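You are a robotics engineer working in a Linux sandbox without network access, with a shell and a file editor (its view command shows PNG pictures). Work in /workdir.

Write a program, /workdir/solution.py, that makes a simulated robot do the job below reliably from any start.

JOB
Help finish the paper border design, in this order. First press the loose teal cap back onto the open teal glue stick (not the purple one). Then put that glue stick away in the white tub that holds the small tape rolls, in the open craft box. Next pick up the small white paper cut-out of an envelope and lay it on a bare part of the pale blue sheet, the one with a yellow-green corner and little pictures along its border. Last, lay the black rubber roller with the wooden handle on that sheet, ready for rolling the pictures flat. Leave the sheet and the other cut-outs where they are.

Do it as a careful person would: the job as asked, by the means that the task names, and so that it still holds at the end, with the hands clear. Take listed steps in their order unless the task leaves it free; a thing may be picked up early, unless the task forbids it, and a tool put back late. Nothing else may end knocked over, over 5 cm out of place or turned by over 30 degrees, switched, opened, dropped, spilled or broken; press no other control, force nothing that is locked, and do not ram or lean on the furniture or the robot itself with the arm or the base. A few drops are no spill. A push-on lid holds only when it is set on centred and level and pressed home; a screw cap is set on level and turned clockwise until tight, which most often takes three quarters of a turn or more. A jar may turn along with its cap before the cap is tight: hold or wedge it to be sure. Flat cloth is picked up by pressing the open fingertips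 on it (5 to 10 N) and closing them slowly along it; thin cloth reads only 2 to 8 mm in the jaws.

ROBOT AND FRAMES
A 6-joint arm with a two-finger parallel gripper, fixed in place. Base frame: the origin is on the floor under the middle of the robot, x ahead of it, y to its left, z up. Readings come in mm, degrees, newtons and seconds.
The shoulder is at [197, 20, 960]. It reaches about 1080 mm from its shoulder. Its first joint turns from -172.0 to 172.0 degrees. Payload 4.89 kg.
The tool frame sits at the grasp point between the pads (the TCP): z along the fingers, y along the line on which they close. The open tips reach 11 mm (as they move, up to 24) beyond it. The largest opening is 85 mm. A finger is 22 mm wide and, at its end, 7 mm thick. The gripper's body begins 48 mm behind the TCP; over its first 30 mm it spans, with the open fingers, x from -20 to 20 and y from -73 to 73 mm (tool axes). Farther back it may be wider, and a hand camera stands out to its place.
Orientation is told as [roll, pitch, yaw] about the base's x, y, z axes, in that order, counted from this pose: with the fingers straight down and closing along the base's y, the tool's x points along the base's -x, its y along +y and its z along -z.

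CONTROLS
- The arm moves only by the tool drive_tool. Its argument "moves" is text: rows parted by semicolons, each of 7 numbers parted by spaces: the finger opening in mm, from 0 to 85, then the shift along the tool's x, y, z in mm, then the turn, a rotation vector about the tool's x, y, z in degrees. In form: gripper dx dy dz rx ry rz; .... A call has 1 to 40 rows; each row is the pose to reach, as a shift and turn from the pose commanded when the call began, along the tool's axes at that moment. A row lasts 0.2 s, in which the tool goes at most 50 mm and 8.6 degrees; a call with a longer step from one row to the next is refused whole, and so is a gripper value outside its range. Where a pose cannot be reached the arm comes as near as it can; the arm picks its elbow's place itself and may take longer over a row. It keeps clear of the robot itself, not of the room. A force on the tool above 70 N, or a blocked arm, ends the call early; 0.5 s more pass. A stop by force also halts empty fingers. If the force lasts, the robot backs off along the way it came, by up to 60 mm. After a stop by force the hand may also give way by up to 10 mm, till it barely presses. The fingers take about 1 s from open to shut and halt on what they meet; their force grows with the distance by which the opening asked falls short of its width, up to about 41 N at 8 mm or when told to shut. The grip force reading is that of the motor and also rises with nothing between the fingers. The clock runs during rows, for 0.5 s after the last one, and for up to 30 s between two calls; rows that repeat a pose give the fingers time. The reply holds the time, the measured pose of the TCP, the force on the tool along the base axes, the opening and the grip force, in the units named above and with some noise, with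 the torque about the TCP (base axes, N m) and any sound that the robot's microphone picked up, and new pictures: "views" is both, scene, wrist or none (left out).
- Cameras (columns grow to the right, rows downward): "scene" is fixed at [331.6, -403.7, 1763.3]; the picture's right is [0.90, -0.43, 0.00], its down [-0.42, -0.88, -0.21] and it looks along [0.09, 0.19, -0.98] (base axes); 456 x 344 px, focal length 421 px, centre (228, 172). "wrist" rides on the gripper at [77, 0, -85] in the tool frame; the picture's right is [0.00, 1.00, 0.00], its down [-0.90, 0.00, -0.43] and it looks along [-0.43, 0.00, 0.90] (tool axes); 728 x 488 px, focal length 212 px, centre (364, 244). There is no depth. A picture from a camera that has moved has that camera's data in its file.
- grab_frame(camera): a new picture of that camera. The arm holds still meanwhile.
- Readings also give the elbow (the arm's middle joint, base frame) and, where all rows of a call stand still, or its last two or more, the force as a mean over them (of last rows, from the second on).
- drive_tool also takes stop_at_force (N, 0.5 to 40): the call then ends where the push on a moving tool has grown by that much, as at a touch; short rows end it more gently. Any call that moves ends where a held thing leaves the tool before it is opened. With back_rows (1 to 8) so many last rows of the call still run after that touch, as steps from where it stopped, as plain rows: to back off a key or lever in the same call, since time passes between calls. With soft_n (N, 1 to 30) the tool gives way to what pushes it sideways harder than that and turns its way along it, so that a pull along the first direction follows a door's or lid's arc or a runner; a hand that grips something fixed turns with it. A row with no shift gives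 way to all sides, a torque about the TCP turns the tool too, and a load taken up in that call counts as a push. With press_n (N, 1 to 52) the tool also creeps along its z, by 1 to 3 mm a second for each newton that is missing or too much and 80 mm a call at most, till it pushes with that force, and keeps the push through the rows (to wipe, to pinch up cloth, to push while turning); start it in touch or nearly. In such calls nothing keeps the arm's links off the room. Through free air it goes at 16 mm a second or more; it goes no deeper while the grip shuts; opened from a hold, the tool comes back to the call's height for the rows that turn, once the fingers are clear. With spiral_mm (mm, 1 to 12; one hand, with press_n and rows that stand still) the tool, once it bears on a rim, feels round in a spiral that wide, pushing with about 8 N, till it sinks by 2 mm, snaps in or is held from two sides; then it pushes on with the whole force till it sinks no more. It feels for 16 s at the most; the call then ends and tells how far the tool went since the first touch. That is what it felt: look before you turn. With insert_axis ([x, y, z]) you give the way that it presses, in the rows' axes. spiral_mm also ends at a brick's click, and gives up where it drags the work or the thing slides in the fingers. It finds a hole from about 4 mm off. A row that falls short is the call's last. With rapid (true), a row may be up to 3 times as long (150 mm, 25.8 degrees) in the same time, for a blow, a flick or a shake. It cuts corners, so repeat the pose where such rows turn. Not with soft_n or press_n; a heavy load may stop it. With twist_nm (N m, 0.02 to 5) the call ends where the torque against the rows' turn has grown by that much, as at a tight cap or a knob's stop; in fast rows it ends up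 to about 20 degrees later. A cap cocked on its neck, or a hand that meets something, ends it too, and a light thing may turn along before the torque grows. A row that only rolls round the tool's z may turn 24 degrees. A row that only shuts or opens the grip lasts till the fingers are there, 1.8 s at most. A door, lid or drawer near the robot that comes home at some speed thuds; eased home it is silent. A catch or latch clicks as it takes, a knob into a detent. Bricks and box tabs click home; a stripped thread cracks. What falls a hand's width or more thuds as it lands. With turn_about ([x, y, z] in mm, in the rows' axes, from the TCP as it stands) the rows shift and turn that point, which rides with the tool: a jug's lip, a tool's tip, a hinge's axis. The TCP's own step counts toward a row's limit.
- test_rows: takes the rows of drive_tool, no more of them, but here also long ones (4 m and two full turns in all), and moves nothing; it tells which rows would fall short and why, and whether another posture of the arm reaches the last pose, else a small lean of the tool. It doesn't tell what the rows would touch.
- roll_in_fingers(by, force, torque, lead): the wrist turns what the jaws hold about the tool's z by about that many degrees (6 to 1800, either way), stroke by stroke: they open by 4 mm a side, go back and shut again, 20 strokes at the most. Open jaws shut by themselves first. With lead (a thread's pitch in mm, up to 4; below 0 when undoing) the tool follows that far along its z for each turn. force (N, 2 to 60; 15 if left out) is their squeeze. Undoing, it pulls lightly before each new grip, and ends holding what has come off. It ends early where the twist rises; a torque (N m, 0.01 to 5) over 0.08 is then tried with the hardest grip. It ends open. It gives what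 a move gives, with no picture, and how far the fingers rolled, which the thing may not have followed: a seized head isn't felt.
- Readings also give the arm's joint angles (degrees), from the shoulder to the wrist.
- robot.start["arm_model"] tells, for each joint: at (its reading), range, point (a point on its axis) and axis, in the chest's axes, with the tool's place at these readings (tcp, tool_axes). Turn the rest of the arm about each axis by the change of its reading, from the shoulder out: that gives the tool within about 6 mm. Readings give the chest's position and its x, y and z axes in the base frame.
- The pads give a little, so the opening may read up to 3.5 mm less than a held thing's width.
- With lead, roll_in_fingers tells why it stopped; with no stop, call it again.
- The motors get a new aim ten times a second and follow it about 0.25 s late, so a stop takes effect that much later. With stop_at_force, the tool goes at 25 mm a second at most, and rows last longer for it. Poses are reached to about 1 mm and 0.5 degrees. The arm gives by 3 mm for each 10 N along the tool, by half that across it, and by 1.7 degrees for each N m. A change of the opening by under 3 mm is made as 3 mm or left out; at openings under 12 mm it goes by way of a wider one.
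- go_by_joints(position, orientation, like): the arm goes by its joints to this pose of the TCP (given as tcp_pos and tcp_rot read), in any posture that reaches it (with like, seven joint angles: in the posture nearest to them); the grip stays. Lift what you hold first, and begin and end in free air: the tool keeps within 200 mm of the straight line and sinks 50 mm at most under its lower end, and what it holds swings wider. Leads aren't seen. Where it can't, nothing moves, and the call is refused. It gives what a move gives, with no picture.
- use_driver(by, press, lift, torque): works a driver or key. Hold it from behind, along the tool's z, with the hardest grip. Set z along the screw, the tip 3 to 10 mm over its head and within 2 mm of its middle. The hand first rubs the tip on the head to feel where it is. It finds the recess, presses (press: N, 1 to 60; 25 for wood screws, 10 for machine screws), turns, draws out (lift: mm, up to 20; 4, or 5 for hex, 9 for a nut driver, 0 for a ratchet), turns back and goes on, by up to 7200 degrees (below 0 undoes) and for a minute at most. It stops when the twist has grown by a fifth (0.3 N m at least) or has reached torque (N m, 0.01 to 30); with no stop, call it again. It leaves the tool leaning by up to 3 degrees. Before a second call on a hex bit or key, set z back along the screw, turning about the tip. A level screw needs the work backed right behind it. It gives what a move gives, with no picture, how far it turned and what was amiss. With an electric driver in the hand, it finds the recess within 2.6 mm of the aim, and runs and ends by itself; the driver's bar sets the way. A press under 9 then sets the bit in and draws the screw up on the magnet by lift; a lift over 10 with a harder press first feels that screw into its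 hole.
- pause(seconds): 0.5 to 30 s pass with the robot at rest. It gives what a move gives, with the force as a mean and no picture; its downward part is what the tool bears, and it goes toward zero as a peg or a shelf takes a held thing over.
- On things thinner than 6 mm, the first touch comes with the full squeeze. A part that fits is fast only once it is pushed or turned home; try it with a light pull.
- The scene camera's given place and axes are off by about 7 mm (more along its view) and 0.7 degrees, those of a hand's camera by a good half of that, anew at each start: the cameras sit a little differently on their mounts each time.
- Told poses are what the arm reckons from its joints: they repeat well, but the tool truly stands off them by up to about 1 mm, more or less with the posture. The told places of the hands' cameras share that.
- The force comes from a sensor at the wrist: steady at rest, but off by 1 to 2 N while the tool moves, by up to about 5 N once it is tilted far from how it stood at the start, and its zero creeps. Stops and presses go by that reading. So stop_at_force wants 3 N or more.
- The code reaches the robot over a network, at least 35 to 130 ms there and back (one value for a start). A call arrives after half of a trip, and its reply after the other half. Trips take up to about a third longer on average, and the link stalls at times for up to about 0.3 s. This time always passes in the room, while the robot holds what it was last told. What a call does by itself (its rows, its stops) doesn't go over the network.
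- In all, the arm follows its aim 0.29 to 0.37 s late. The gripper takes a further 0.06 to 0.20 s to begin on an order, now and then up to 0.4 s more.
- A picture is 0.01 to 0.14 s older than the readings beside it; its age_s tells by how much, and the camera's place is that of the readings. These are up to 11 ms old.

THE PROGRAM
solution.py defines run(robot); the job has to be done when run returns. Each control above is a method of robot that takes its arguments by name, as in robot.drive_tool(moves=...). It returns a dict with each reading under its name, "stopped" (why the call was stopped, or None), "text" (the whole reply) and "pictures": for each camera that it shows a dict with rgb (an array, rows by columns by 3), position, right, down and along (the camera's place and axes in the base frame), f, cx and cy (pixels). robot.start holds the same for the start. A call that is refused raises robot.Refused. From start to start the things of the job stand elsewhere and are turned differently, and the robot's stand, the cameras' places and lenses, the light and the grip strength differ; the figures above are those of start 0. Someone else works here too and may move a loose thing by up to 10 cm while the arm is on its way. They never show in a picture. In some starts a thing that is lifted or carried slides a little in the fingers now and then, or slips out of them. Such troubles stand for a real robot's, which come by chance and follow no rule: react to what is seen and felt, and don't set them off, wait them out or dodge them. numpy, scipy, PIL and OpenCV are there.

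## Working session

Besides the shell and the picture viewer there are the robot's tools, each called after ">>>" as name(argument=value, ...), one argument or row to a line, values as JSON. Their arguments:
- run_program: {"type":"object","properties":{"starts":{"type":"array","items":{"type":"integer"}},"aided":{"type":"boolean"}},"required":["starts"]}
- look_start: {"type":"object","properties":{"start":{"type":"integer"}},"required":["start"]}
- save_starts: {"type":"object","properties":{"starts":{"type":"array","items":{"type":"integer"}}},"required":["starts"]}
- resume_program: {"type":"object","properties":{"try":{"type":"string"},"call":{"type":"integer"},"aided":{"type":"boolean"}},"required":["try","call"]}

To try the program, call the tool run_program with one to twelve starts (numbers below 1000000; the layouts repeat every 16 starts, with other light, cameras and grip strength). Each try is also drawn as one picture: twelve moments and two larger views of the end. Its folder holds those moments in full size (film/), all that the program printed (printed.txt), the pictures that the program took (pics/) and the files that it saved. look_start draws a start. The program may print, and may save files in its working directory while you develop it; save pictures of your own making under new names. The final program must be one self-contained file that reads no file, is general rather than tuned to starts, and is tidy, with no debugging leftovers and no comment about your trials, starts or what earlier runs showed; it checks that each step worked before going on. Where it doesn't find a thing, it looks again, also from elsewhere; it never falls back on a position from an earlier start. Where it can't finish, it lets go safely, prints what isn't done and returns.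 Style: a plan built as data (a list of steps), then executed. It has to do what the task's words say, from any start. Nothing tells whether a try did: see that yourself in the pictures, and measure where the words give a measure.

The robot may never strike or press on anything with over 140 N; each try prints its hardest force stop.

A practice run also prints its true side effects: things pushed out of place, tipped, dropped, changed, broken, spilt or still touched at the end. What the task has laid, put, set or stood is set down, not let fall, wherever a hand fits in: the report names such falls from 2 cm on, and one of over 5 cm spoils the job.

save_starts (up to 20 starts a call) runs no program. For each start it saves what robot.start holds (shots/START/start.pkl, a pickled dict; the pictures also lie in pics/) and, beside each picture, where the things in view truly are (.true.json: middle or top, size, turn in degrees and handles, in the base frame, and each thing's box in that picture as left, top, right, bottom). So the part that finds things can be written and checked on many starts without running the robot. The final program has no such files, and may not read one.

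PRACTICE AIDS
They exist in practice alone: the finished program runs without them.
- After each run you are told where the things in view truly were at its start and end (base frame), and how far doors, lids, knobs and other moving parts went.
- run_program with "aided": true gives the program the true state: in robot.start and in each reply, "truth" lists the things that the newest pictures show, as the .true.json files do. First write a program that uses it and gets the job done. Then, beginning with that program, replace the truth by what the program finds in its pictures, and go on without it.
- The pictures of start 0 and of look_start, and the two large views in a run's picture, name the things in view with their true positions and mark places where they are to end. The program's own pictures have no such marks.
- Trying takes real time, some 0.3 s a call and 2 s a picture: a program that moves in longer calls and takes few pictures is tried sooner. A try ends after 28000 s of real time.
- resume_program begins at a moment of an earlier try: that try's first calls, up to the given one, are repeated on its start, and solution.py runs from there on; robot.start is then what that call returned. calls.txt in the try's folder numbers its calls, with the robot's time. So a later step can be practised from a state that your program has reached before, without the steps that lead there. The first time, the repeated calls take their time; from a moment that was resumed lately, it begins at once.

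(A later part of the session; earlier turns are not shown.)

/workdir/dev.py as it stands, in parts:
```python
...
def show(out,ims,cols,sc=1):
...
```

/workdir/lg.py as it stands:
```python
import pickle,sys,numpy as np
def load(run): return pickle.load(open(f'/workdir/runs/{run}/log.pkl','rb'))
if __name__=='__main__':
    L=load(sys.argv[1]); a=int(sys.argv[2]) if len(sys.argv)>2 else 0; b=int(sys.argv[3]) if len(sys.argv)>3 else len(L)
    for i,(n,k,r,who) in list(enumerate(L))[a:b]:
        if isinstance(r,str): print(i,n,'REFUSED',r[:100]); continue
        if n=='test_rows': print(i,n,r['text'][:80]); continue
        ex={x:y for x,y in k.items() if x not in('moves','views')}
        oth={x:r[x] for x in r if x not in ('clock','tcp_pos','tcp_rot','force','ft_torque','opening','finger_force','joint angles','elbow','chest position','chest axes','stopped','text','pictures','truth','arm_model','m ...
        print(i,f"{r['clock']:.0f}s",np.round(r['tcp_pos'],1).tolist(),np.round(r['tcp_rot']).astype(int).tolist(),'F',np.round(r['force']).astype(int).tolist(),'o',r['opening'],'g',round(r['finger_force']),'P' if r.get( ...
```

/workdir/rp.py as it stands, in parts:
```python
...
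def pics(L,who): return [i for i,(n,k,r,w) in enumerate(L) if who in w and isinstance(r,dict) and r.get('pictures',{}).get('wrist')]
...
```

>>> run_program(
  starts=[1,2,3,4,5,6,7,8],
)

```text
start 1: the program ran to its end; ended at 250 s after 85 calls; force stops 0; side effects: none; picture: runs/017_start1/film.png
truly, at the start (base frame, mm): glue stick middle [435.0, -405.0, 796.0], turned -90.0 degrees; tape tub middle [433.0, -147.0, 777.0], turned -86.0 degrees; envelope cut-out middle [665.0, -354.0, 750.0], its own corners [[652.0, -327.0, 750.0], [645.0, -378.0, 751.0], [678.0, -383.0, 751.0], [685.0, -331.0, 750.0]], 100% lying open; border sheet middle [513.0, 56.0, 750.0], its own corners [[396.0, 188.0, 750.0], [414.0, -91.0, 750.0], [630.0, -76.0, 750.0], [612.0, 202.0, 750.0]], 100% lying open; rubber roller middle [423.0, -564.0, 762.0], turned 111.0 degrees; glue stick cap middle [412.0, -455.0, 832.0], turned -90.0 degrees; glue stick paste middle [435.0, -405.0, 797.0], slid to -0.0 (shut 0.0, open 48.0); glue stick middle [412.0, -455.0, 796.0], turned -90.0 degrees; box lid middle [498.0, -278.0, 769.0], turned to 188.0 degrees (shut 0.0, open 188.0); roller drum middle [399.0, -502.0, 766.0], turned to 2.9 degrees (shut 0.0, open 360.0); paper tape roll middle [425.0, -157.0, 765.0], turned -90.0 degrees; eraser middle [512.0, -165.0, 763.0], turned -82.0 degrees; cap cut-out middle [541.0, -456.0, 750.0], its own corners [[532.0, -439.0, 750.0], [534.0, -479.0, 751.0], [554.0, -452.0, 750.0], [548.0, -441.0, 750.0]], 100% lying open; button tub middle [501.0, -143.0, 777.0], turned -86.0 degrees; compartment box middle [488.0, -143.0, 770.0], turned -86.0 degrees; paper tape roll middle [441.0, -109.0, 765.0], turned -90.0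 degrees
truly, at the end (base frame, mm): glue stick middle [450.0, -186.0, 804.0], turned -58.0 degrees; tape tub middle [433.0, -147.0, 777.0], turned -86.0 degrees; envelope cut-out middle [549.0, 96.0, 751.0], its own corners [[556.0, 126.0, 750.0], [518.0, 90.0, 752.0], [541.0, 65.0, 752.0], [579.0, 101.0, 750.0]], 100% lying open; border sheet middle [513.0, 56.0, 750.0], its own corners [[396.0, 188.0, 750.0], [415.0, -91.0, 750.0], [630.0, -76.0, 750.0], [611.0, 202.0, 750.0]], 100% lying open; rubber roller middle [480.0, 76.0, 763.0], turned -80.0 degrees; tulip vase cut-out middle [411.0, 126.0, 751.0], its own corners [[402.0, 148.0, 751.0], [404.0, 107.0, 750.0], [421.0, 110.0, 752.0], [416.0, 148.0, 750.0]], 100% lying open; laptop cut-out middle [423.0, 178.0, 751.0], its own corners [[399.0, 188.0, 750.0], [399.0, 163.0, 751.0], [455.0, 178.0, 750.0], [451.0, 192.0, 750.0]], 100% lying open; desk cut-out middle [505.0, 190.0, 751.0], its own corners [[469.0, 193.0, 750.0], [476.0, 184.0, 751.0], [530.0, 188.0, 751.0], [539.0, 197.0, 750.0]], 100% lying open; jacket cut-out middle [415.0, 75.0, 751.0], its own corners [[405.0, 93.0, 751.0], [409.0, 59.0, 750.0], [427.0, 70.0, 750.0], [430.0, 89.0, 752.0]], 100% lying open; roller drum middle [492.0, 10.0, 766.0], turned to 4.4 degrees (shut 0.0, open 360.0); book cut-out middle [414.0, 36.0, 751.0], its own corners [[406.0, 43.0, 751.0], [413.0, 25.0, 750.0], [423.0, 33.0, 750.0], [417.0, 49.0, 751.0]], 100% lying open; backpack cut-out middle [578.0, 187.0, 751.0], its own corners [[547.0, 198.0, 750.0], [566.0, 171.0, 751.0], [601.0, 175.0, 751.0], [606.0, 202.0, 751.0]], 100% lying open; paint marker cap middle [664.0, -15.0, 864.0], turned -56.0 degrees; coffee cup cut-out middle [422.0, -7.0, 751.0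], its own corners [[411.0, 0.0, 751.0], [416.0, -14.0, 751.0], [429.0, -15.0, 751.0], [431.0, -1.0, 751.0]], 100% lying open; whiteboard marker cap middle [680.0, -9.0, 871.0], turned -152.0 degrees; permanent marker cap middle [680.0, -26.0, 877.0], turned -90.0 degrees
truly, parts that move: glue stick paste slides from 0 (shut) to 48 (open) mm: -0 at the start, -0 to -0 on the way, -0 at the end; box lid turns from 0 (shut) to 188 (open) degrees: 188 at the start, 188 to 188 on the way, 188 at the end; roller drum turns from 0 (shut) to 360 (open) degrees: 2.9 at the start, 2.9 to 4.4 on the way, 4.4 at the end; glue stick wheel turns from 0 (shut) to 2880 (open) degrees: -0 at the start, -0 to -0 on the way, -0 at the end; glue stick wheel turns from 0 (shut) to 2880 (open) degrees: -0 at the start, -0 to -0 on the way, -0 at the end; glue stick wheel turns from 0 (shut) to 2880 (open) degrees: -0 at the start, -0 to -0 on the way, -0 at the end; box latch turns from 0 (shut) to 128 (open) degrees: 128 at the start, 128 to 128 on the way, 128 at the end; binder clip jaw turns from 0 (shut) to 35 (open) degrees: -0 at the start, -0 to -0 on the way, -0 at the end
Done: look over the table.
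Done: press the cap onto the teal glue stick.
   slide [-7.  -0.5]
Done: put the glue stick in the tape tub.
Done: lay the envelope on the sheet.
Done: lay the roller on the sheet.

start 2: the program ran to its end; ended at 245 s after 84 calls; force stops 0; side effects: none; picture: runs/017_start2/film.png
truly, at the start (base frame, mm): glue stick middle [535.0, -455.0, 796.0], turned -90.0 degrees; tape tub middle [533.0, -197.0, 777.0], turned -86.0 degrees; envelope cut-out middle [765.0, -404.0, 750.0], its own corners [[752.0, -377.0, 750.0], [745.0, -428.0, 751.0], [778.0, -433.0, 751.0], [785.0, -381.0, 750.0]], 100% lying open; border sheet middle [613.0, 6.0, 750.0], its own corners [[496.0, 138.0, 750.0], [514.0, -141.0, 750.0], [730.0, -126.0, 750.0], [712.0, 152.0, 750.0]], 100% lying open; rubber roller middle [660.0, -792.0, 762.0], turned 130.0 degrees; paper tape roll middle [525.0, -207.0, 765.0], turned -90.0 degrees; paper tape roll middle [541.0, -159.0, 765.0], turned -90.0 degrees; button tub middle [601.0, -193.0, 777.0], turned -86.0 degrees; compartment box middle [588.0, -193.0, 770.0], turned -86.0 degrees; eraser middle [612.0, -215.0, 763.0], turned -82.0 degrees; box latch middle [583.0, -114.0, 779.0], turned to 128.0 degrees (shut 0.0, open 128.0); button middle [581.0, -143.0, 765.0], turned 160.0 degrees; button middle [589.0, -157.0, 762.0], turned -150.0 degrees; box lid middle [598.0, -328.0, 769.0], turned to 188.0 degrees (shut 0.0, open 188.0); button middle [596.0, -142.0, 762.0], turned -100.0 degrees; binder clip jaw middle [638.0, -173.0, 760.0], turned to -0.0 degrees (shut 0.0, open 35.0)
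truly, at the end (base frame, mm): glue stick middle [550.0, -237.0, 804.0], turned -112.0 degrees; tape tub middle [533.0, -197.0, 777.0], turned -86.0 degrees; envelope cut-out middle [580.0, 75.0, 751.0], its own corners [[573.0, 105.0, 750.0], [555.0, 56.0, 752.0], [587.0, 44.0, 752.0], [605.0, 94.0, 750.0]], 100% lying open; border sheet middle [613.0, 6.0, 750.0], its own corners [[496.0, 138.0, 750.0], [514.0, -141.0, 750.0], [730.0, -126.0, 750.0], [712.0, 152.0, 750.0]], 100% lying open; rubber roller middle [633.0, 5.0, 763.0], turned -131.0 degrees; whiteboard marker cap middle [780.0, -59.0, 871.0], turned -152.0 degrees; paint marker cap middle [764.0, -65.0, 864.0], turned -56.0 degrees; felt pen cap middle [808.0, -50.0, 886.0], turned 139.0 degrees; permanent marker cap middle [780.0, -77.0, 877.0], turned -90.0 degrees; felt pen cap middle [819.0, -67.0, 894.0], turned 89.0 degrees; highlighter cap middle [764.0, -85.0, 848.0], turned 59.0 degrees; felt pen cap middle [819.0, -85.0, 888.0], turned 39.0 degrees; gel pen cap middle [808.0, -103.0, 882.0], turned -8.0 degrees; ballpoint pen cap middle [794.0, -113.0, 876.0], turned -53.0 degrees; paint marker middle [764.0, -65.0, 815.0], turned -56.0 degrees; whiteboard marker middle [780.0, -59.0, 818.0], turned -152.0 degrees
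truly, parts that move: box latch turns from 0 (shut) to 128 (open) degrees: 128 at the start, 128 to 128 on the way, 128 at the end; box lid turns from 0 (shut) to 188 (open) degrees: 188 at the start, 188 to 188 on the way, 188 at the end; binder clip jaw turns from 0 (shut) to 35 (open) degrees: -0 at the start, -0 to -0 on the way, -0 at the end; glue stick paste slides from 0 (shut) to 48 (open) mm: -0 at the start, -0 to -0 on the way, -0 at the end; roller drum turns from 0 (shut) to 360 (open) degrees: 2.9 at the start, 2.9 to 5 on the way, 5 at the end; glue stick wheel turns from 0 (shut) to 2880 (open) degrees: -0 at the start, -0 to -0 on the way, -0 at the end; glue stick wheel turns from 0 (shut) to 2880 (open) degrees: -0 at the start, -0 to -0 on the way, -0 at the end; binder clip jaw turns from 0 (shut) to 35 (open) degrees: -0 at the start, -0 to -0 on the way, -0 at the end
Done: look over the table.
Done: press the cap onto the teal glue stick.
   slide [-6.5  -0.25]
Done: put the glue stick in the tape tub.
Done: lay the envelope on the sheet.
Done: lay the roller on the sheet.

start 3: the program ran to its end; ended at 257 s after 85 calls; force stops 0; side effects: none; picture: runs/017_start3/film.png
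truly, at the start (base frame, mm): glue stick middle [535.0, -355.0, 796.0], turned -90.0 degrees; tape tub middle [533.0, -97.0, 777.0], turned -86.0 degrees; envelope cut-out middle [765.0, -304.0, 750.0], its own corners [[752.0, -277.0, 750.0], [745.0, -328.0, 751.0], [778.0, -333.0, 751.0], [785.0, -281.0, 750.0]], 100% lying open; border sheet middle [613.0, 106.0, 750.0], its own corners [[496.0, 238.0, 750.0], [514.0, -41.0, 750.0], [730.0, -26.0, 750.0], [712.0, 252.0, 750.0]], 100% lying open; rubber roller middle [557.0, -576.0, 762.0], turned -141.0 degrees; glue stick cap middle [512.0, -405.0, 832.0], turned -90.0 degrees; glue stick middle [512.0, -405.0, 796.0], turned -90.0 degrees; glue stick paste middle [535.0, -355.0, 797.0], slid to -0.0 (shut 0.0, open 48.0); glue stick wheel middle [512.0, -405.0, 756.0], turned to -0.0 degrees (shut 0.0, open 2880.0); roller drum middle [505.0, -618.0, 766.0], turned to 2.9 degrees (shut 0.0, open 360.0); glue stick wheel middle [535.0, -355.0, 756.0], turned to -0.0 degrees (shut 0.0, open 2880.0); cap cut-out middle [641.0, -406.0, 750.0], its own corners [[632.0, -389.0, 750.0], [634.0, -429.0, 751.0], [654.0, -402.0, 750.0], [648.0, -391.0, 750.0]], 100% lying open
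truly, at the end (base frame, mm): tape tub middle [533.0, -97.0, 777.0], turned -86.0 degrees; envelope cut-out middle [646.0, 152.0, 751.0], its own corners [[633.0, 124.0, 750.0], [677.0, 152.0, 752.0], [659.0, 181.0, 752.0], [615.0, 152.0, 750.0]], 100% lying open; border sheet middle [613.0, 106.0, 750.0], its own corners [[496.0, 238.0, 750.0], [514.0, -40.0, 750.0], [730.0, -26.0, 750.0], [712.0, 252.0, 750.0]], 100% lying open; rubber roller middle [582.0, 129.0, 763.0], turned -80.0 degrees; desk cut-out middle [605.0, 240.0, 751.0], its own corners [[569.0, 243.0, 750.0], [576.0, 234.0, 751.0], [631.0, 237.0, 751.0], [639.0, 247.0, 750.0]], 100% lying open; laptop cut-out middle [523.0, 228.0, 751.0], its own corners [[499.0, 238.0, 750.0], [500.0, 213.0, 751.0], [555.0, 228.0, 750.0], [551.0, 242.0, 750.0]], 100% lying open; tulip vase cut-out middle [511.0, 176.0, 751.0], its own corners [[502.0, 198.0, 751.0], [504.0, 157.0, 750.0], [521.0, 160.0, 752.0], [516.0, 199.0, 750.0]], 100% lying open; jacket cut-out middle [515.0, 126.0, 751.0], its own corners [[505.0, 143.0, 751.0], [509.0, 109.0, 750.0], [527.0, 120.0, 750.0], [530.0, 139.0, 752.0]], 100% lying open; roller drum middle [594.0, 63.0, 766.0], turned to 3.3 degrees (shut 0.0, open 360.0); book cut-out middle [514.0, 86.0, 751.0], its own corners [[506.0, 93.0, 751.0], [513.0, 75.0, 750.0], [523.0, 83.0, 750.0], [517.0, 99.0, 751.0]], 100% lying open; backpack cut-out middle [678.0, 237.0, 751.0], its own corners [[647.0, 248.0, 750.0], [666.0, 221.0, 751.0], [701.0, 225.0, 751.0], [706.0, 252.0, 751.0]], 100% lying open; paint marker cap middle [764.0, 35.0, 864.0], turned -56.0 degrees; coffee cup cut-out middle [522.0, 44.0, 751.0], its own corners [[511.0, 50.0, 751.0], [516.0, 36.0, 751.0], [529.0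, 35.0, 751.0], [531.0, 49.0, 751.0]], 100% lying open; whiteboard marker cap middle [780.0, 41.0, 871.0], turned -152.0 degrees; permanent marker cap middle [780.0, 24.0, 877.0], turned -90.0 degrees; box latch middle [583.0, -13.0, 779.0], turned to 128.0 degrees (shut 0.0, open 128.0)
truly, parts that move: glue stick paste slides from 0 (shut) to 48 (open) mm: -0 at the start, -0 to -0 on the way, 0 at the end; glue stick wheel turns from 0 (shut) to 2880 (open) degrees: -0 at the start, -0 to -0 on the way, -0 at the end; roller drum turns from 0 (shut) to 360 (open) degrees: 2.9 at the start, 2.9 to 3.5 on the way, 3.3 at the end; glue stick wheel turns from 0 (shut) to 2880 (open) degrees: -0 at the start, -0 to -0 on the way, -0 at the end; box lid turns from 0 (shut) to 188 (open) degrees: 188 at the start, 188 to 188 on the way, 188 at the end; glue stick wheel turns from 0 (shut) to 2880 (open) degrees: -0 at the start, -0 to 1.4 on the way, -0 at the end; binder clip jaw turns from 0 (shut) to 35 (open) degrees: -0 at the start, -0 to -0 on the way, -0 at the end; binder clip jaw turns from 0 (shut) to 35 (open) degrees: -0 at the start, -0 to -0 on the way, -0 at the end
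Done: look over the table.
Done: press the cap onto the teal glue stick.
   slide [-3.75  0.  ]
Done: put the glue stick in the tape tub.
Done: lay the envelope on the sheet.
Done: lay the roller on the sheet.

start 4: the program ran to its end; ended at 249 s after 84 calls; force stops 0; side effects: none; picture: runs/017_start4/film.png
truly, at the start (base frame, mm): glue stick middle [535.0, -405.0, 796.0], turned -90.0 degrees; tape tub middle [533.0, -147.0, 777.0], turned -86.0 degrees; envelope cut-out middle [765.0, -354.0, 750.0], its own corners [[752.0, -327.0, 750.0], [745.0, -378.0, 751.0], [778.0, -383.0, 751.0], [785.0, -331.0, 750.0]], 100% lying open; border sheet middle [613.0, 56.0, 750.0], its own corners [[496.0, 188.0, 750.0], [514.0, -91.0, 750.0], [730.0, -76.0, 750.0], [712.0, 202.0, 750.0]], 100% lying open; rubber roller middle [624.0, -743.0, 762.0], turned 124.0 degrees; glue stick cap middle [512.0, -455.0, 832.0], turned -90.0 degrees; glue stick paste middle [535.0, -405.0, 797.0], slid to -0.0 (shut 0.0, open 48.0); box lid middle [598.0, -278.0, 769.0], turned to 188.0 degrees (shut 0.0, open 188.0); paper tape roll middle [525.0, -157.0, 765.0], turned -90.0 degrees; glue stick middle [512.0, -455.0, 796.0], turned -90.0 degrees; button tub middle [601.0, -143.0, 777.0], turned -86.0 degrees; eraser middle [612.0, -165.0, 763.0], turned -82.0 degrees; compartment box middle [588.0, -143.0, 770.0], turned -86.0 degrees; paper tape roll middle [541.0, -109.0, 765.0], turned -90.0 degrees; glue stick wheel middle [535.0, -405.0, 756.0], turned to -0.0 degrees (shut 0.0, open 2880.0); button middle [589.0, -107.0, 762.0], turned -150.0 degrees
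truly, at the end (base frame, mm): glue stick middle [549.0, -188.0, 804.0], turned -50.0 degrees; tape tub middle [534.0, -147.0, 777.0], turned -86.0 degrees; envelope cut-out middle [575.0, 128.0, 751.0], its own corners [[580.0, 158.0, 750.0], [545.0, 120.0, 752.0], [569.0, 96.0, 752.0], [605.0, 135.0, 750.0]], 100% lying open; border sheet middle [613.0, 56.0, 750.0], its own corners [[496.0, 188.0, 750.0], [515.0, -91.0, 750.0], [730.0, -76.0, 750.0], [711.0, 202.0, 750.0]], 100% lying open; rubber roller middle [612.0, 53.0, 763.0], turned 40.0 degrees; box latch middle [583.0, -63.0, 779.0], turned to 128.0 degrees (shut 0.0, open 128.0); coffee cup cut-out middle [522.0, -7.0, 751.0], its own corners [[511.0, 0.0, 751.0], [516.0, -14.0, 751.0], [529.0, -15.0, 751.0], [531.0, -1.0, 751.0]], 100% lying open; paint marker cap middle [764.0, -15.0, 864.0], turned -56.0 degrees; book cut-out middle [514.0, 36.0, 751.0], its own corners [[506.0, 43.0, 751.0], [513.0, 25.0, 750.0], [523.0, 33.0, 750.0], [518.0, 49.0, 751.0]], 100% lying open; glue stick cap middle [549.0, -188.0, 840.0], turned 18.0 degrees; button middle [581.0, -93.0, 765.0], turned 160.0 degrees; button middle [596.0, -92.0, 762.0], turned -100.0 degrees; jacket cut-out middle [515.0, 75.0, 751.0], its own corners [[505.0, 93.0, 751.0], [509.0, 58.0, 750.0], [527.0, 70.0, 750.0], [530.0, 89.0, 752.0]], 100% lying open; permanent marker cap middle [780.0, -26.0, 877.0], turned -90.0 degrees; whiteboard marker cap middle [780.0, -9.0, 871.0], turned -152.0 degrees; highlighter cap middle [764.0, -35.0, 848.0], turned 59.0 degrees
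truly, parts that move: glue stick paste slides from 0 (shut) to 48 (open) mm: -0 at the start, -0 to -0 on the way, 0 at the end; box lid turns from 0 (shut) to 188 (open) degrees: 188 at the start, 188 to 188 on the way, 188 at the end; glue stick wheel turns from 0 (shut) to 2880 (open) degrees: -0 at the start, -0 to -0 on the way, -0 at the end; roller drum turns from 0 (shut) to 360 (open) degrees: 2.9 at the start, 2.9 to 4.1 on the way, 3.9 at the end; glue stick wheel turns from 0 (shut) to 2880 (open) degrees: -0 at the start, -0 to -0 on the way, -0 at the end; glue stick wheel turns from 0 (shut) to 2880 (open) degrees: -0 at the start, -0 to -0 on the way, 0 at the end; binder clip jaw turns from 0 (shut) to 35 (open) degrees: -0 at the start, -0 to -0 on the way, -0 at the end; box latch turns from 0 (shut) to 128 (open) degrees: 128 at the start, 128 to 128 on the way, 128 at the end
Done: look over the table.
Done: press the cap onto the teal glue stick.
   slide [-5.5  -0.75]
Done: put the glue stick in the tape tub.
Done: lay the envelope on the sheet.
Done: lay the roller on the sheet.

start 5: the program ran to its end; ended at 180 s after 58 calls; force stops 0; side effects: none; picture: runs/017_start5/film.png
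truly, at the start (base frame, mm): glue stick middle [435.0, -355.0, 796.0], turned -90.0 degrees; tape tub middle [433.0, -97.0, 777.0], turned -86.0 degrees; envelope cut-out middle [665.0, -304.0, 750.0], its own corners [[652.0, -277.0, 750.0], [645.0, -328.0, 751.0], [678.0, -333.0, 751.0], [685.0, -281.0, 750.0]], 100% lying open; border sheet middle [513.0, 106.0, 750.0], its own corners [[396.0, 238.0, 750.0], [414.0, -41.0, 750.0], [630.0, -26.0, 750.0], [612.0, 252.0, 750.0]], 100% lying open; rubber roller middle [423.0, -681.0, 762.0], turned -70.0 degrees; paper tape roll middle [425.0, -107.0, 765.0], turned -90.0 degrees; paper tape roll middle [441.0, -59.0, 765.0], turned -90.0 degrees; button tub middle [501.0, -93.0, 777.0], turned -86.0 degrees; box latch middle [483.0, -14.0, 779.0], turned to 128.0 degrees (shut 0.0, open 128.0); compartment box middle [488.0, -93.0, 770.0], turned -86.0 degrees; eraser middle [512.0, -115.0, 763.0], turned -82.0 degrees; button middle [489.0, -57.0, 762.0], turned -150.0 degrees; button middle [496.0, -42.0, 762.0], turned -100.0 degrees; box lid middle [498.0, -228.0, 769.0], turned to 188.0 degrees (shut 0.0, open 188.0); binder clip jaw middle [538.0, -73.0, 760.0], turned to -0.0 degrees (shut 0.0, open 35.0); binder clip jaw middle [537.0, -55.0, 760.0], turned to -0.0 degrees (shut 0.0, open 35.0)
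truly, at the end (base frame, mm): glue stick middle [435.0, -355.0, 796.0], turned -90.0 degrees; tape tub middle [433.0, -97.0, 777.0], turned -86.0 degrees; envelope cut-out middle [665.0, -304.0, 750.0], its own corners [[652.0, -277.0, 750.0], [645.0, -328.0, 751.0], [678.0, -333.0, 751.0], [685.0, -281.0, 750.0]], 100% lying open; border sheet middle [513.0, 106.0, 750.0], its own corners [[396.0, 238.0, 750.0], [414.0, -41.0, 750.0], [630.0, -26.0, 750.0], [612.0, 252.0, 750.0]], 100% lying open; rubber roller middle [423.0, -681.0, 762.0], turned -70.0 degrees; glue stick cap middle [412.0, -405.0, 832.0], turned -90.0 degrees; glue stick middle [412.0, -405.0, 796.0], turned -90.0 degrees; glue stick cap middle [406.0, -447.0, 763.0], turned -80.0 degrees; glue stick wheel middle [412.0, -405.0, 756.0], turned to -0.0 degrees (shut 0.0, open 2880.0); glue stick paste middle [435.0, -355.0, 797.0], slid to -0.0 (shut 0.0, open 48.0); roller drum middle [446.0, -744.0, 766.0], turned to 2.9 degrees (shut 0.0, open 360.0); glue stick wheel middle [435.0, -355.0, 756.0], turned to -0.0 degrees (shut 0.0, open 2880.0); cap cut-out middle [541.0, -406.0, 750.0], its own corners [[532.0, -389.0, 750.0], [534.0, -429.0, 751.0], [554.0, -402.0, 750.0], [548.0, -391.0, 750.0]], 100% lying open; plant cut-out middle [611.0, -550.0, 750.0], its own corners [[590.0, -551.0, 750.0], [594.0, -562.0, 750.0], [627.0, -558.0, 751.0], [619.0, -533.0, 750.0]], 100% lying open; clock cut-out middle [599.0, -427.0, 750.0], its own corners [[588.0, -410.0, 750.0], [581.0, -431.0, 751.0], [609.0, -442.0, 751.0], [615.0, -417.0, 750.0]], 100% lying open; shoe cut-out middle [585.0, -371.0, 750.0], its own corners [[570.0, -358.0, 750.0], [587.0, -395.0, 751.0], [597.0, -361.0, 750.0],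 [589.0, -349.0, 750.0]], 100% lying open
truly, parts that move: box latch turns from 0 (shut) to 128 (open) degrees: 128 at the start, 128 to 128 on the way, 128 at the end; box lid turns from 0 (shut) to 188 (open) degrees: 188 at the start, 188 to 188 on the way, 188 at the end; binder clip jaw turns from 0 (shut) to 35 (open) degrees: -0 at the start, -0 to -0 on the way, -0 at the end; binder clip jaw turns from 0 (shut) to 35 (open) degrees: -0 at the start, -0 to -0 on the way, -0 at the end; glue stick paste slides from 0 (shut) to 48 (open) mm: -0 at the start, -0 to -0 on the way, -0 at the end; glue stick wheel turns from 0 (shut) to 2880 (open) degrees: -0 at the start, -0 to -0 on the way, -0 at the end; binder clip jaw turns from 0 (shut) to 35 (open) degrees: -0 at the start, -0 to -0 on the way, -0 at the end; roller drum turns from 0 (shut) to 360 (open) degrees: 2.9 at the start, 2.9 to 2.9 on the way, 2.9 at the end
Done: look over the table.
Trouble: a move ended early: stopped in row 6: the held thing left the tool; the commanded pose is now the measured one.
Trouble: the cap lies on its side.
Trouble: the cap lies on its side.
Trouble: the cap lies on its side.
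Trouble: the cap lies on its side.
Not done: press the cap onto the teal glue stick; put the glue stick in the tape tub; lay the envelope on the sheet; lay the roller on the sheet.

start 6: the program ran to its end; ended at 409 s after 131 calls; force stops 0; side effects: brayer was dropped, not set down; rubber roller was let fall 11 cm into its place; picture: runs/017_start6/film.png
truly, at the start (base frame, mm): glue stick middle [535.0, -405.0, 796.0], turned -90.0 degrees; tape tub middle [533.0, -147.0, 777.0], turned -86.0 degrees; envelope cut-out middle [765.0, -354.0, 750.0], its own corners [[752.0, -327.0, 750.0], [745.0, -378.0, 751.0], [778.0, -383.0, 751.0], [785.0, -331.0, 750.0]], 100% lying open; border sheet middle [613.0, 56.0, 750.0], its own corners [[496.0, 188.0, 750.0], [514.0, -91.0, 750.0], [730.0, -76.0, 750.0], [712.0, 202.0, 750.0]], 100% lying open; rubber roller middle [615.0, -590.0, 762.0], turned 102.0 degrees; permanent marker cap middle [780.0, -26.0, 877.0], turned -90.0 degrees; paint marker cap middle [764.0, -15.0, 864.0], turned -56.0 degrees; box latch middle [583.0, -63.0, 779.0], turned to 128.0 degrees (shut 0.0, open 128.0); ballpoint pen cap middle [794.0, -63.0, 876.0], turned -53.0 degrees; whiteboard marker cap middle [780.0, -9.0, 871.0], turned -152.0 degrees; highlighter cap middle [764.0, -35.0, 848.0], turned 59.0 degrees; gel pen cap middle [808.0, -53.0, 882.0], turned -8.0 degrees; button middle [581.0, -93.0, 765.0], turned 160.0 degrees; paper tape roll middle [541.0, -109.0, 765.0], turned -90.0 degrees; felt pen cap middle [819.0, -16.0, 894.0], turned 89.0 degrees; felt pen cap middle [808.0, 1.0, 886.0], turned 139.0 degrees
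truly, at the end (base frame, mm): glue stick middle [551.0, -185.0, 804.0], turned -56.0 degrees; tape tub middle [533.0, -147.0, 777.0], turned -86.0 degrees; envelope cut-out middle [646.0, 112.0, 751.0], its own corners [[665.0, 88.0, 750.0], [659.0, 140.0, 752.0], [625.0, 136.0, 752.0], [632.0, 84.0, 750.0]], 100% lying open; border sheet middle [613.0, 67.0, 750.0], its own corners [[505.0, 206.0, 750.0], [505.0, -73.0, 750.0], [721.0, -73.0, 750.0], [721.0, 206.0, 750.0]], 100% lying open; rubber roller middle [479.0, 82.0, 764.0], turned -98.0 degrees; jacket cut-out middle [510.0, 108.0, 751.0], its own corners [[508.0, 128.0, 751.0], [498.0, 95.0, 750.0], [519.0, 99.0, 750.0], [529.0, 114.0, 752.0]], 100% lying open; coffee cup cut-out middle [512.0, 74.0, 751.0], its own corners [[523.0, 79.0, 751.0], [509.0, 83.0, 751.0], [501.0, 73.0, 751.0], [511.0, 64.0, 751.0]], 100% lying open; tulip vase cut-out middle [524.0, 163.0, 751.0], its own corners [[515.0, 184.0, 751.0], [518.0, 143.0, 750.0], [535.0, 147.0, 751.0], [529.0, 185.0, 751.0]], 100% lying open; book cut-out middle [502.0, 58.0, 750.0], its own corners [[492.0, 63.0, 750.0], [505.0, 47.0, 751.0], [511.0, 58.0, 751.0], [502.0, 72.0, 751.0]], 100% lying open; roller drum middle [469.0, 16.0, 766.0], turned to 332.7 degrees (shut 0.0, open 360.0); laptop cut-out middle [538.0, 205.0, 751.0], its own corners [[517.0, 222.0, 751.0], [511.0, 198.0, 751.0], [568.0, 195.0, 750.0], [568.0, 210.0, 751.0]], 100% lying open; desk cut-out middle [615.0, 203.0, 751.0], its own corners [[580.0, 208.0, 750.0], [586.0, 199.0, 751.0], [641.0, 198.0, 751.0], [650.0, 207.0, 750.0]], 100% lying open; box latch middle [583.0, -63.0, 779.0], turned to 128.0 degrees (shut 0.0, open 128.0); backpack cut-out middle [687.0,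 194.0, 751.0], its own corners [[656.0, 207.0, 750.0], [674.0, 179.0, 751.0], [709.0, 180.0, 751.0], [716.0, 206.0, 751.0]], 100% lying open; button middle [581.0, -93.0, 765.0], turned 160.0 degrees; paper tape roll middle [541.0, -109.0, 765.0], turned -90.0 degrees
truly, parts that move: box latch turns from 0 (shut) to 128 (open) degrees: 128 at the start, 128 to 128 on the way, 128 at the end; box lid turns from 0 (shut) to 188 (open) degrees: 188 at the start, 188 to 188 on the way, 188 at the end; roller drum turns from 0 (shut) to 360 (open) degrees: 2.9 at the start, 2.9 to 332.7 on the way, 332.7 at the end; glue stick paste slides from 0 (shut) to 48 (open) mm: -0 at the start, -0 to -0 on the way, 0 at the end; glue stick wheel turns from 0 (shut) to 2880 (open) degrees: -0 at the start, -0 to -0 on the way, -0 at the end; glue stick wheel turns from 0 (shut) to 2880 (open) degrees: -0 at the start, -0 to -0 on the way, -0 at the end; glue stick wheel turns from 0 (shut) to 2880 (open) degrees: -0 at the start, -0 to -0 on the way, 0 at the end; binder clip jaw turns from 0 (shut) to 35 (open) degrees: -0 at the start, -0 to -0 on the way, -0 at the end
Done: look over the table.
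Done: press the cap onto the teal glue stick.
   slide [-9.   -8.25]
Done: put the glue stick in the tape tub.
Done: lay the envelope on the sheet.
Trouble: a move ended early: stopped in row 13: the held thing left the tool; the commanded pose is now the measured one.
Trouble: a move ended early: stopped in row 11: the held thing left the tool; the commanded pose is now the measured one.
Trouble: a move ended early: stopped in row 3: the held thing left the tool; the commanded pose is now the measured one.
Trouble: a move ended early: stopped in row 7: the held thing left the tool; the commanded pose is now the measured one.
Trouble: the roller is nowhere to be seen.
Not done: lay the roller on the sheet.

start 7: the program ran to its end; ended at 345 s after 111 calls; force stops 0; side effects: none; picture: runs/017_start7/film.png
truly, at the start (base frame, mm): glue stick middle [485.0, -405.0, 796.0], turned -90.0 degrees; tape tub middle [483.0, -147.0, 777.0], turned -86.0 degrees; envelope cut-out middle [715.0, -354.0, 750.0], its own corners [[702.0, -327.0, 750.0], [695.0, -378.0, 751.0], [728.0, -383.0, 751.0], [735.0, -331.0, 750.0]], 100% lying open; border sheet middle [563.0, 56.0, 750.0], its own corners [[446.0, 188.0, 750.0], [464.0, -91.0, 750.0], [680.0, -76.0, 750.0], [662.0, 202.0, 750.0]], 100% lying open; rubber roller middle [539.0, -632.0, 762.0], turned -124.0 degrees; paint marker cap middle [714.0, -15.0, 864.0], turned -56.0 degrees; whiteboard marker cap middle [730.0, -9.0, 871.0], turned -152.0 degrees; permanent marker cap middle [730.0, -27.0, 877.0], turned -90.0 degrees; felt pen cap middle [758.0, 1.0, 886.0], turned 139.0 degrees; felt pen cap middle [769.0, -17.0, 894.0], turned 89.0 degrees; highlighter cap middle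 [714.0, -35.0, 848.0], turned 59.0 degrees; felt pen cap middle [769.0, -35.0, 888.0], turned 39.0 degrees; gel pen cap middle [758.0, -53.0, 882.0], turned -8.0 degrees; pencil middle [726.0, -61.0, 840.0], turned -100.0 degrees; paint marker middle [714.0, -15.0, 815.0], turned -56.0 degrees; whiteboard marker middle [730.0, -9.0, 818.0], turned -152.0 degrees
truly, at the end (base frame, mm): glue stick middle [501.0, -188.0, 804.0], turned -48.0 degrees; tape tub middle [483.0, -147.0, 777.0], turned -86.0 degrees; envelope cut-out middle [592.0, 109.0, 751.0], its own corners [[611.0, 134.0, 750.0], [562.0, 116.0, 751.0], [573.0, 84.0, 752.0], [622.0, 102.0, 750.0]], 100% lying open; border sheet middle [560.0, 56.0, 750.0], its own corners [[451.0, 195.0, 750.0], [453.0, -84.0, 750.0], [669.0, -83.0, 750.0], [667.0, 196.0, 750.0]], 100% lying open; rubber roller middle [530.0, 75.0, 763.0], turned -80.0 degrees; tulip vase cut-out middle [463.0, 135.0, 751.0], its own corners [[456.0, 156.0, 751.0], [456.0, 116.0, 750.0], [473.0, 118.0, 752.0], [469.0, 157.0, 750.0]], 100% lying open; laptop cut-out middle [477.0, 184.0, 751.0], its own corners [[453.0, 196.0, 750.0], [452.0, 171.0, 751.0], [509.0, 182.0, 751.0], [506.0, 196.0, 750.0]], 100% lying open; desk cut-out middle [559.0, 193.0, 751.0], its own corners [[523.0, 196.0, 750.0], [529.0, 188.0, 751.0], [584.0, 189.0, 751.0], [593.0, 198.0, 750.0]], 100% lying open; jacket cut-out middle [466.0, 89.0, 751.0], its own corners [[457.0, 107.0, 751.0], [458.0, 72.0, 750.0], [476.0, 82.0, 750.0], [481.0, 100.0, 752.0]], 100% lying open; roller drum middle [542.0, 9.0, 766.0], turned to 110.1 degrees (shut 0.0, open 360.0); book cut-out middle [453.0, 50.0, 751.0], its own corners [[451.0, 61.0, 751.0], [445.0, 42.0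, 750.0], [458.0, 42.0, 750.0], [464.0, 57.0, 751.0]], 100% lying open; backpack cut-out middle [631.0, 186.0, 751.0], its own corners [[600.0, 198.0, 751.0], [619.0, 171.0, 751.0], [654.0, 173.0, 751.0], [660.0, 199.0, 751.0]], 100% lying open; coffee cup cut-out middle [459.0, 8.0, 751.0], its own corners [[448.0, 15.0, 751.0], [453.0, 1.0, 751.0], [466.0, -1.0, 751.0], [468.0, 13.0, 751.0]], 100% lying open; paint marker cap middle [714.0, -15.0, 864.0], turned -56.0 degrees; whiteboard marker cap middle [730.0, -9.0, 871.0], turned -152.0 degrees; box latch middle [533.0, -64.0, 779.0], turned to 128.0 degrees (shut 0.0, open 128.0)
truly, parts that move: box lid turns from 0 (shut) to 188 (open) degrees: 188 at the start, 188 to 188 on the way, 188 at the end; roller drum turns from 0 (shut) to 360 (open) degrees: 2.9 at the start, 2.9 to 110.6 on the way, 110.1 at the end; glue stick paste slides from 0 (shut) to 48 (open) mm: -0 at the start, -0 to -0 on the way, 0 at the end; glue stick wheel turns from 0 (shut) to 2880 (open) degrees: -0 at the start, -0 to -0 on the way, -0 at the end; glue stick wheel turns from 0 (shut) to 2880 (open) degrees: -0 at the start, -0 to -0 on the way, -0 at the end; glue stick wheel turns from 0 (shut) to 2880 (open) degrees: -0 at the start, -0 to -0 on the way, 0 at the end; box latch turns from 0 (shut) to 128 (open) degrees: 128 at the start, 128 to 128 on the way, 128 at the end; binder clip jaw turns from 0 (shut) to 35 (open) degrees: -0 at the start, -0 to -0 on the way, -0 at the end
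Done: look over the table.
Done: press the cap onto the teal glue stick.
Trouble: a move ended early: stopped in row 6: the held thing left the tool; the commanded pose is now the measured one.
   slide [-7.  -0.5]
Done: put the glue stick in the tape tub.
Done: lay the envelope on the sheet.
Trouble: a move ended early: stopped in row 28: the held thing left the tool; the commanded pose is now the measured one.
Done: lay the roller on the sheet.

start 8: the program ran to its end; ended at 254 s after 82 calls; force stops 0; side effects: none; picture: runs/017_start8/film.png
truly, at the start (base frame, mm): glue stick middle [485.0, -405.0, 796.0], turned -90.0 degrees; tape tub middle [483.0, -147.0, 777.0], turned -86.0 degrees; envelope cut-out middle [715.0, -354.0, 750.0], its own corners [[702.0, -327.0, 750.0], [695.0, -378.0, 751.0], [728.0, -383.0, 751.0], [735.0, -331.0, 750.0]], 100% lying open; border sheet middle [563.0, 56.0, 750.0], its own corners [[446.0, 188.0, 750.0], [464.0, -91.0, 750.0], [680.0, -76.0, 750.0], [662.0, 202.0, 750.0]], 100% lying open; rubber roller middle [519.0, -736.0, 762.0], turned 162.0 degrees; gel pen cap middle [758.0, -53.0, 882.0], turned -8.0 degrees; permanent marker cap middle [730.0, -27.0, 877.0], turned -90.0 degrees; felt pen cap middle [769.0, -35.0, 888.0], turned 39.0 degrees; paint marker cap middle [714.0, -15.0, 864.0], turned -56.0 degrees; felt pen cap middle [769.0, -17.0, 894.0], turned 89.0 degrees; whiteboard marker cap middle [730.0, -9.0, 871.0], turned -152.0 degrees; highlighter cap middle [714.0, -35.0, 848.0], turned 59.0 degrees; felt pen cap middle [758.0, 1.0, 886.0], turned 139.0 degrees; pencil middle [726.0, -61.0, 840.0], turned -100.0 degrees; gel pen middle [752.0, -48.0, 824.0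], turned -8.0 degrees; permanent marker middle [730.0, -27.0, 821.0], turned -90.0 degrees
truly, at the end (base frame, mm): glue stick middle [502.0, -187.0, 804.0], turned -112.0 degrees; tape tub middle [483.0, -147.0, 777.0], turned -86.0 degrees; envelope cut-out middle [528.0, 126.0, 751.0], its own corners [[524.0, 156.0, 750.0], [501.0, 109.0, 752.0], [531.0, 94.0, 752.0], [555.0, 142.0, 750.0]], 100% lying open; border sheet middle [563.0, 56.0, 750.0], its own corners [[446.0, 188.0, 750.0], [464.0, -91.0, 750.0], [680.0, -76.0, 750.0], [662.0, 202.0, 750.0]], 100% lying open; rubber roller middle [582.0, 62.0, 763.0], turned -130.0 degrees; whiteboard marker cap middle [730.0, -9.0, 871.0], turned -152.0 degrees; paint marker cap middle [714.0, -15.0, 864.0], turned -56.0 degrees; felt pen cap middle [758.0, 1.0, 886.0], turned 139.0 degrees; permanent marker cap middle [730.0, -27.0, 877.0], turned -90.0 degrees; felt pen cap middle [769.0, -17.0, 894.0], turned 89.0 degrees; highlighter cap middle [714.0, -35.0, 848.0], turned 59.0 degrees; felt pen cap middle [769.0, -35.0, 888.0], turned 39.0 degrees; gel pen cap middle [758.0, -53.0, 882.0], turned -8.0 degrees; ballpoint pen cap middle [744.0, -63.0, 876.0], turned -53.0 degrees; paint marker middle [714.0, -15.0, 815.0], turned -56.0 degrees; whiteboard marker middle [730.0, -9.0, 818.0], turned -152.0 degrees
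truly, parts that move: box lid turns from 0 (shut) to 188 (open) degrees: 188 at the start, 188 to 188 on the way, 188 at the end; glue stick paste slides from 0 (shut) to 48 (open) mm: -0 at the start, -0 to -0 on the way, -0 at the end; binder clip jaw turns from 0 (shut) to 35 (open) degrees: -0 at the start, -0 to -0 on the way, -0 at the end; roller drum turns from 0 (shut) to 360 (open) degrees: 2.9 at the start, 2.9 to 3.5 on the way, 3.5 at the end; glue stick wheel turns from 0 (shut) to 2880 (open) degrees: -0 at the start, -0 to -0 on the way, -0 at the end; glue stick wheel turns from 0 (shut) to 2880 (open) degrees: -0 at the start, -0 to -0 on the way, 0 at the end; box latch turns from 0 (shut) to 128 (open) degrees: 128 at the start, 128 to 128 on the way, 128 at the end; binder clip jaw turns from 0 (shut) to 35 (open) degrees: -0 at the start, -0 to -0 on the way, -0 at the end
Done: look over the table.
Done: press the cap onto the teal glue stick.
   slide [-7.   -0.25]
Done: put the glue stick in the tape tub.
Done: lay the envelope on the sheet.
Done: lay the roller on the sheet.
```

```bash
cd /workdir && cat > sl.py <<'E'
import lg,sys,numpy as np
for run in sys.argv[1:]:
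    L=lg.load(run); print(run)
    for i,(n,k,r,w) in enumerate(L):
        if isinstance(r,dict) and 'left the tool' in (r.get('stopped') or ''):
            for j in (i-2,i-1,i):
                q=L[j][2]
                if 'tcp_pos' in q: print('  ',j,round(q['clock'],1),np.round(q['tcp_pos']).astype(int).tolist(),np.round(q['tcp_rot']).astype(int).tolist(),q['force'],q['ft_torque'],'o',q['opening'],'g',round(q['finger_force']),(q['stopped'] or '')[:18],q.get('heard',''),L[j][3][:22])
E
python3 sl.py 017_start5 017_start6 017_start7; for s in 1 2 3 4 7 8; do python3 lg.py 017_start$s | grep -E "jaws<take_roller|feel<lay_roller" | cut -c1-100; done
cat > t1.py <<'E'
from rp import *
ims=[]
for s in (1,2,3,6,7,8):
    L=lg.load(f'017_start{s}'); I=pics(L,'jaws<take_roller')[0]; J=[i for i in pics(L,'') if i>=I][:3]
    ims.append(np.vstack([L[i][2]['pictures']['wrist']['rgb'][60:400,234:494] for i in J]))
show('v/a.png',ims,6,.9)
E
python3 t1.py
```

```text
017_start5
   27 94.6 [436, -355, 879] [0, -1, 43] [-0.1, -0.2, -0.2] [0.01, 0.01, -0.02] o 25.3 g 26   lift<set_cap_on
   28 96.5 [491, -303, 897] [0, 0, 43] [0.0, 0.1, 0.4] [-0.03, 0.0, 0.0] o 25.3 g 25   look<see_neck<set_cap_
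   29 98.2 [545, -336, 814] [0, 0, 43] [0.0, 0.3, 0.2] [-0.06, 0.01, -0.01] o 9.9 g 0 stopped in row 6:  thud, thud set_down<regrip_cap<se
017_start6
   79 233.1 [614, -584, 808] [0, 0, -78] [0.0, -0.3, -1.7] [0.02, 0.01, 0.0] o 20.7 g 36   lift<lay_roller
   80 237.7 [590, -154, 916] [0, 0, 38] [-0.4, -0.2, -1.7] [0.04, -0.04, 0.0] o 20.7 g 36   lay_roller
   81 240.6 [579, 74, 822] [0, 0, 100] [0.1, 0.2, 0.3] [-0.01, 0.03, 0.0] o 0.0 g 20 stopped in row 13:  lay_roller
   99 297.3 [579, 75, 808] [0, 0, 101] [-0.3, 0.1, -1.7] [0.01, -0.01, -0.01] o 20.7 g 36   lift<lay_roller
   100 300.2 [581, 75, 822] [0, 0, 100] [-0.2, 0.1, -1.5] [0.0, 0.0, 0.01] o 20.7 g 36   lay_roller
   101 303.0 [581, 74, 797] [0, 0, 100] [-0.5, -0.3, 2.6] [0.02, -0.04, 0.01] o 0.0 g 26 stopped in row 11:  feel<lay_roller
   100 300.2 [581, 75, 822] [0, 0, 100] [-0.2, 0.1, -1.5] [0.0, 0.0, 0.01] o 20.7 g 36   lay_roller
   101 303.0 [581, 74, 797] [0, 0, 100] [-0.5, -0.3, 2.6] [0.02, -0.04, 0.01] o 0.0 g 26 stopped in row 11:  feel<lay_roller
   102 304.1 [581, 74, 857] [0, 0, 100] [-0.6, 0.0, -0.6] [0.0, -0.05, 0.0] o 0.0 g 29 stopped in row 3:   clear_hand<_run_code
   107 322.4 [582, 70, 777] [0, 0, 99] [-0.4, -0.2, -0.1] [0.03, 0.0, 0.01] o 20.7 g 36   jaws<take_roller<_run_
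   108 324.1 [582, 71, 808] [0, 0, 99] [-0.8, 0.2, -1.7] [0.0, -0.08, -0.02] o 20.7 g 36   lift<lay_roller
   109 326.1 [581, 74, 864] [0, 0, 100] [-0.6, -0.1, -0.1] [0.01, -0.07, 0.02] o 0.0 g 29 stopped in row 7:  thud lay_roller
017_start7
   40 131.4 [486, -403, 835] [0, 0, -99] [0.0, 0.2, 0.1] [-0.03, 0.0, 0.02] o 50.4 g 0   feel<take_standing<tak
   41 133.4 [486, -404, 835] [0, 0, -99] [-0.1, 0.6, 0.3] [-0.06, -0.03, 0.0] o 25.2 g 37   jaws<take_standing<tak
   42 135.1 [486, -404, 900] [0, 0, -99] [-0.4, 0.0, 0.3] [0.02, -0.05, -0.01] o 10.4 g 0 stopped in row 6:   stand_in_tub<_run_code
   85 261.3 [543, -624, 778] [0, 0, 57] [0.2, 0.3, 0.5] [-0.07, -0.05, 0.03] o 20.8 g 37   jaws<take_roller<_run_
   86 263.1 [544, -624, 808] [0, 0, 57] [-0.1, 0.3, -1.1] [0.0, -0.05, -0.01] o 20.8 g 37   lift<lay_roller
   87 269.4 [529, 84, 846] [0, 0, 100] [-0.1, -0.3, -0.1] [0.06, -0.02, 0.01] o 0.0 g 26 stopped in row 28:  lay_roller
77 229s [426.7, -572.4, 776.4] [0, 0, -69] F [0, 0, 0] o 20.8 g 28 P    jaws<take_roller<_run_code
81 243s [478.9, 85.0, 776.8] [0, 0, 100] F [1, -1, 1] o 20.8 g 28   {'stop_at_force': 16.0}  feel<la
77 224s [654.4, -784.9, 779.1] [-1, -19, -50] F [0, 0, 0] o 20.9 g 23 P    jaws<take_roller<_run_cod
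80 237s [627.2, -1.9, 779.0] [-2, -19, 50] F [0, 0, 0] o 20.9 g 23   {'stop_at_force': 16.0}  feel<l
78 237s [551.4, -580.6, 777.7] [0, 0, 39] F [0, 0, 1] o 20.8 g 21 P    jaws<take_roller<_run_code
81 250s [583.4, 121.5, 777.8] [0, 0, 100] F [0, 0, 0] o 20.8 g 21   {'stop_at_force': 16.0}  feel<la
77 228s [620.2, -737.1, 776.0] [0, -4, -55] F [0, 0, 1] o 20.9 g 38 P    jaws<take_roller<_run_code
80 241s [617.1, 57.7, 776.3] [0, -4, -140] F [-1, 1, 1] o 20.9 g 38   {'stop_at_force': 16.0}  feel<
85 261s [543.4, -624.0, 777.8] [0, 0, 57] F [0, 0, 0] o 20.8 g 37 P    jaws<take_roller<_run_code
104 328s [522.6, 66.0, 777.6] [0, 0, 93] F [0, 0, 0] o 20.8 g 37 P    jaws<take_roller<_run_code
107 337s [531.4, 67.5, 777.5] [0, 0, 100] F [0, 0, 0] o 20.8 g 37   {'stop_at_force': 16.0}  feel<la
75 232s [511.9, -734.2, 777.4] [0, 0, -18] F [0, 0, 0] o 20.8 g 41 P    jaws<take_roller<_run_code
78 245s [577.1, 56.1, 777.6] [0, 0, 50] F [0, 0, 2] o 20.8 g 41   {'stop_at_force': 16.0}  feel<lay_
```

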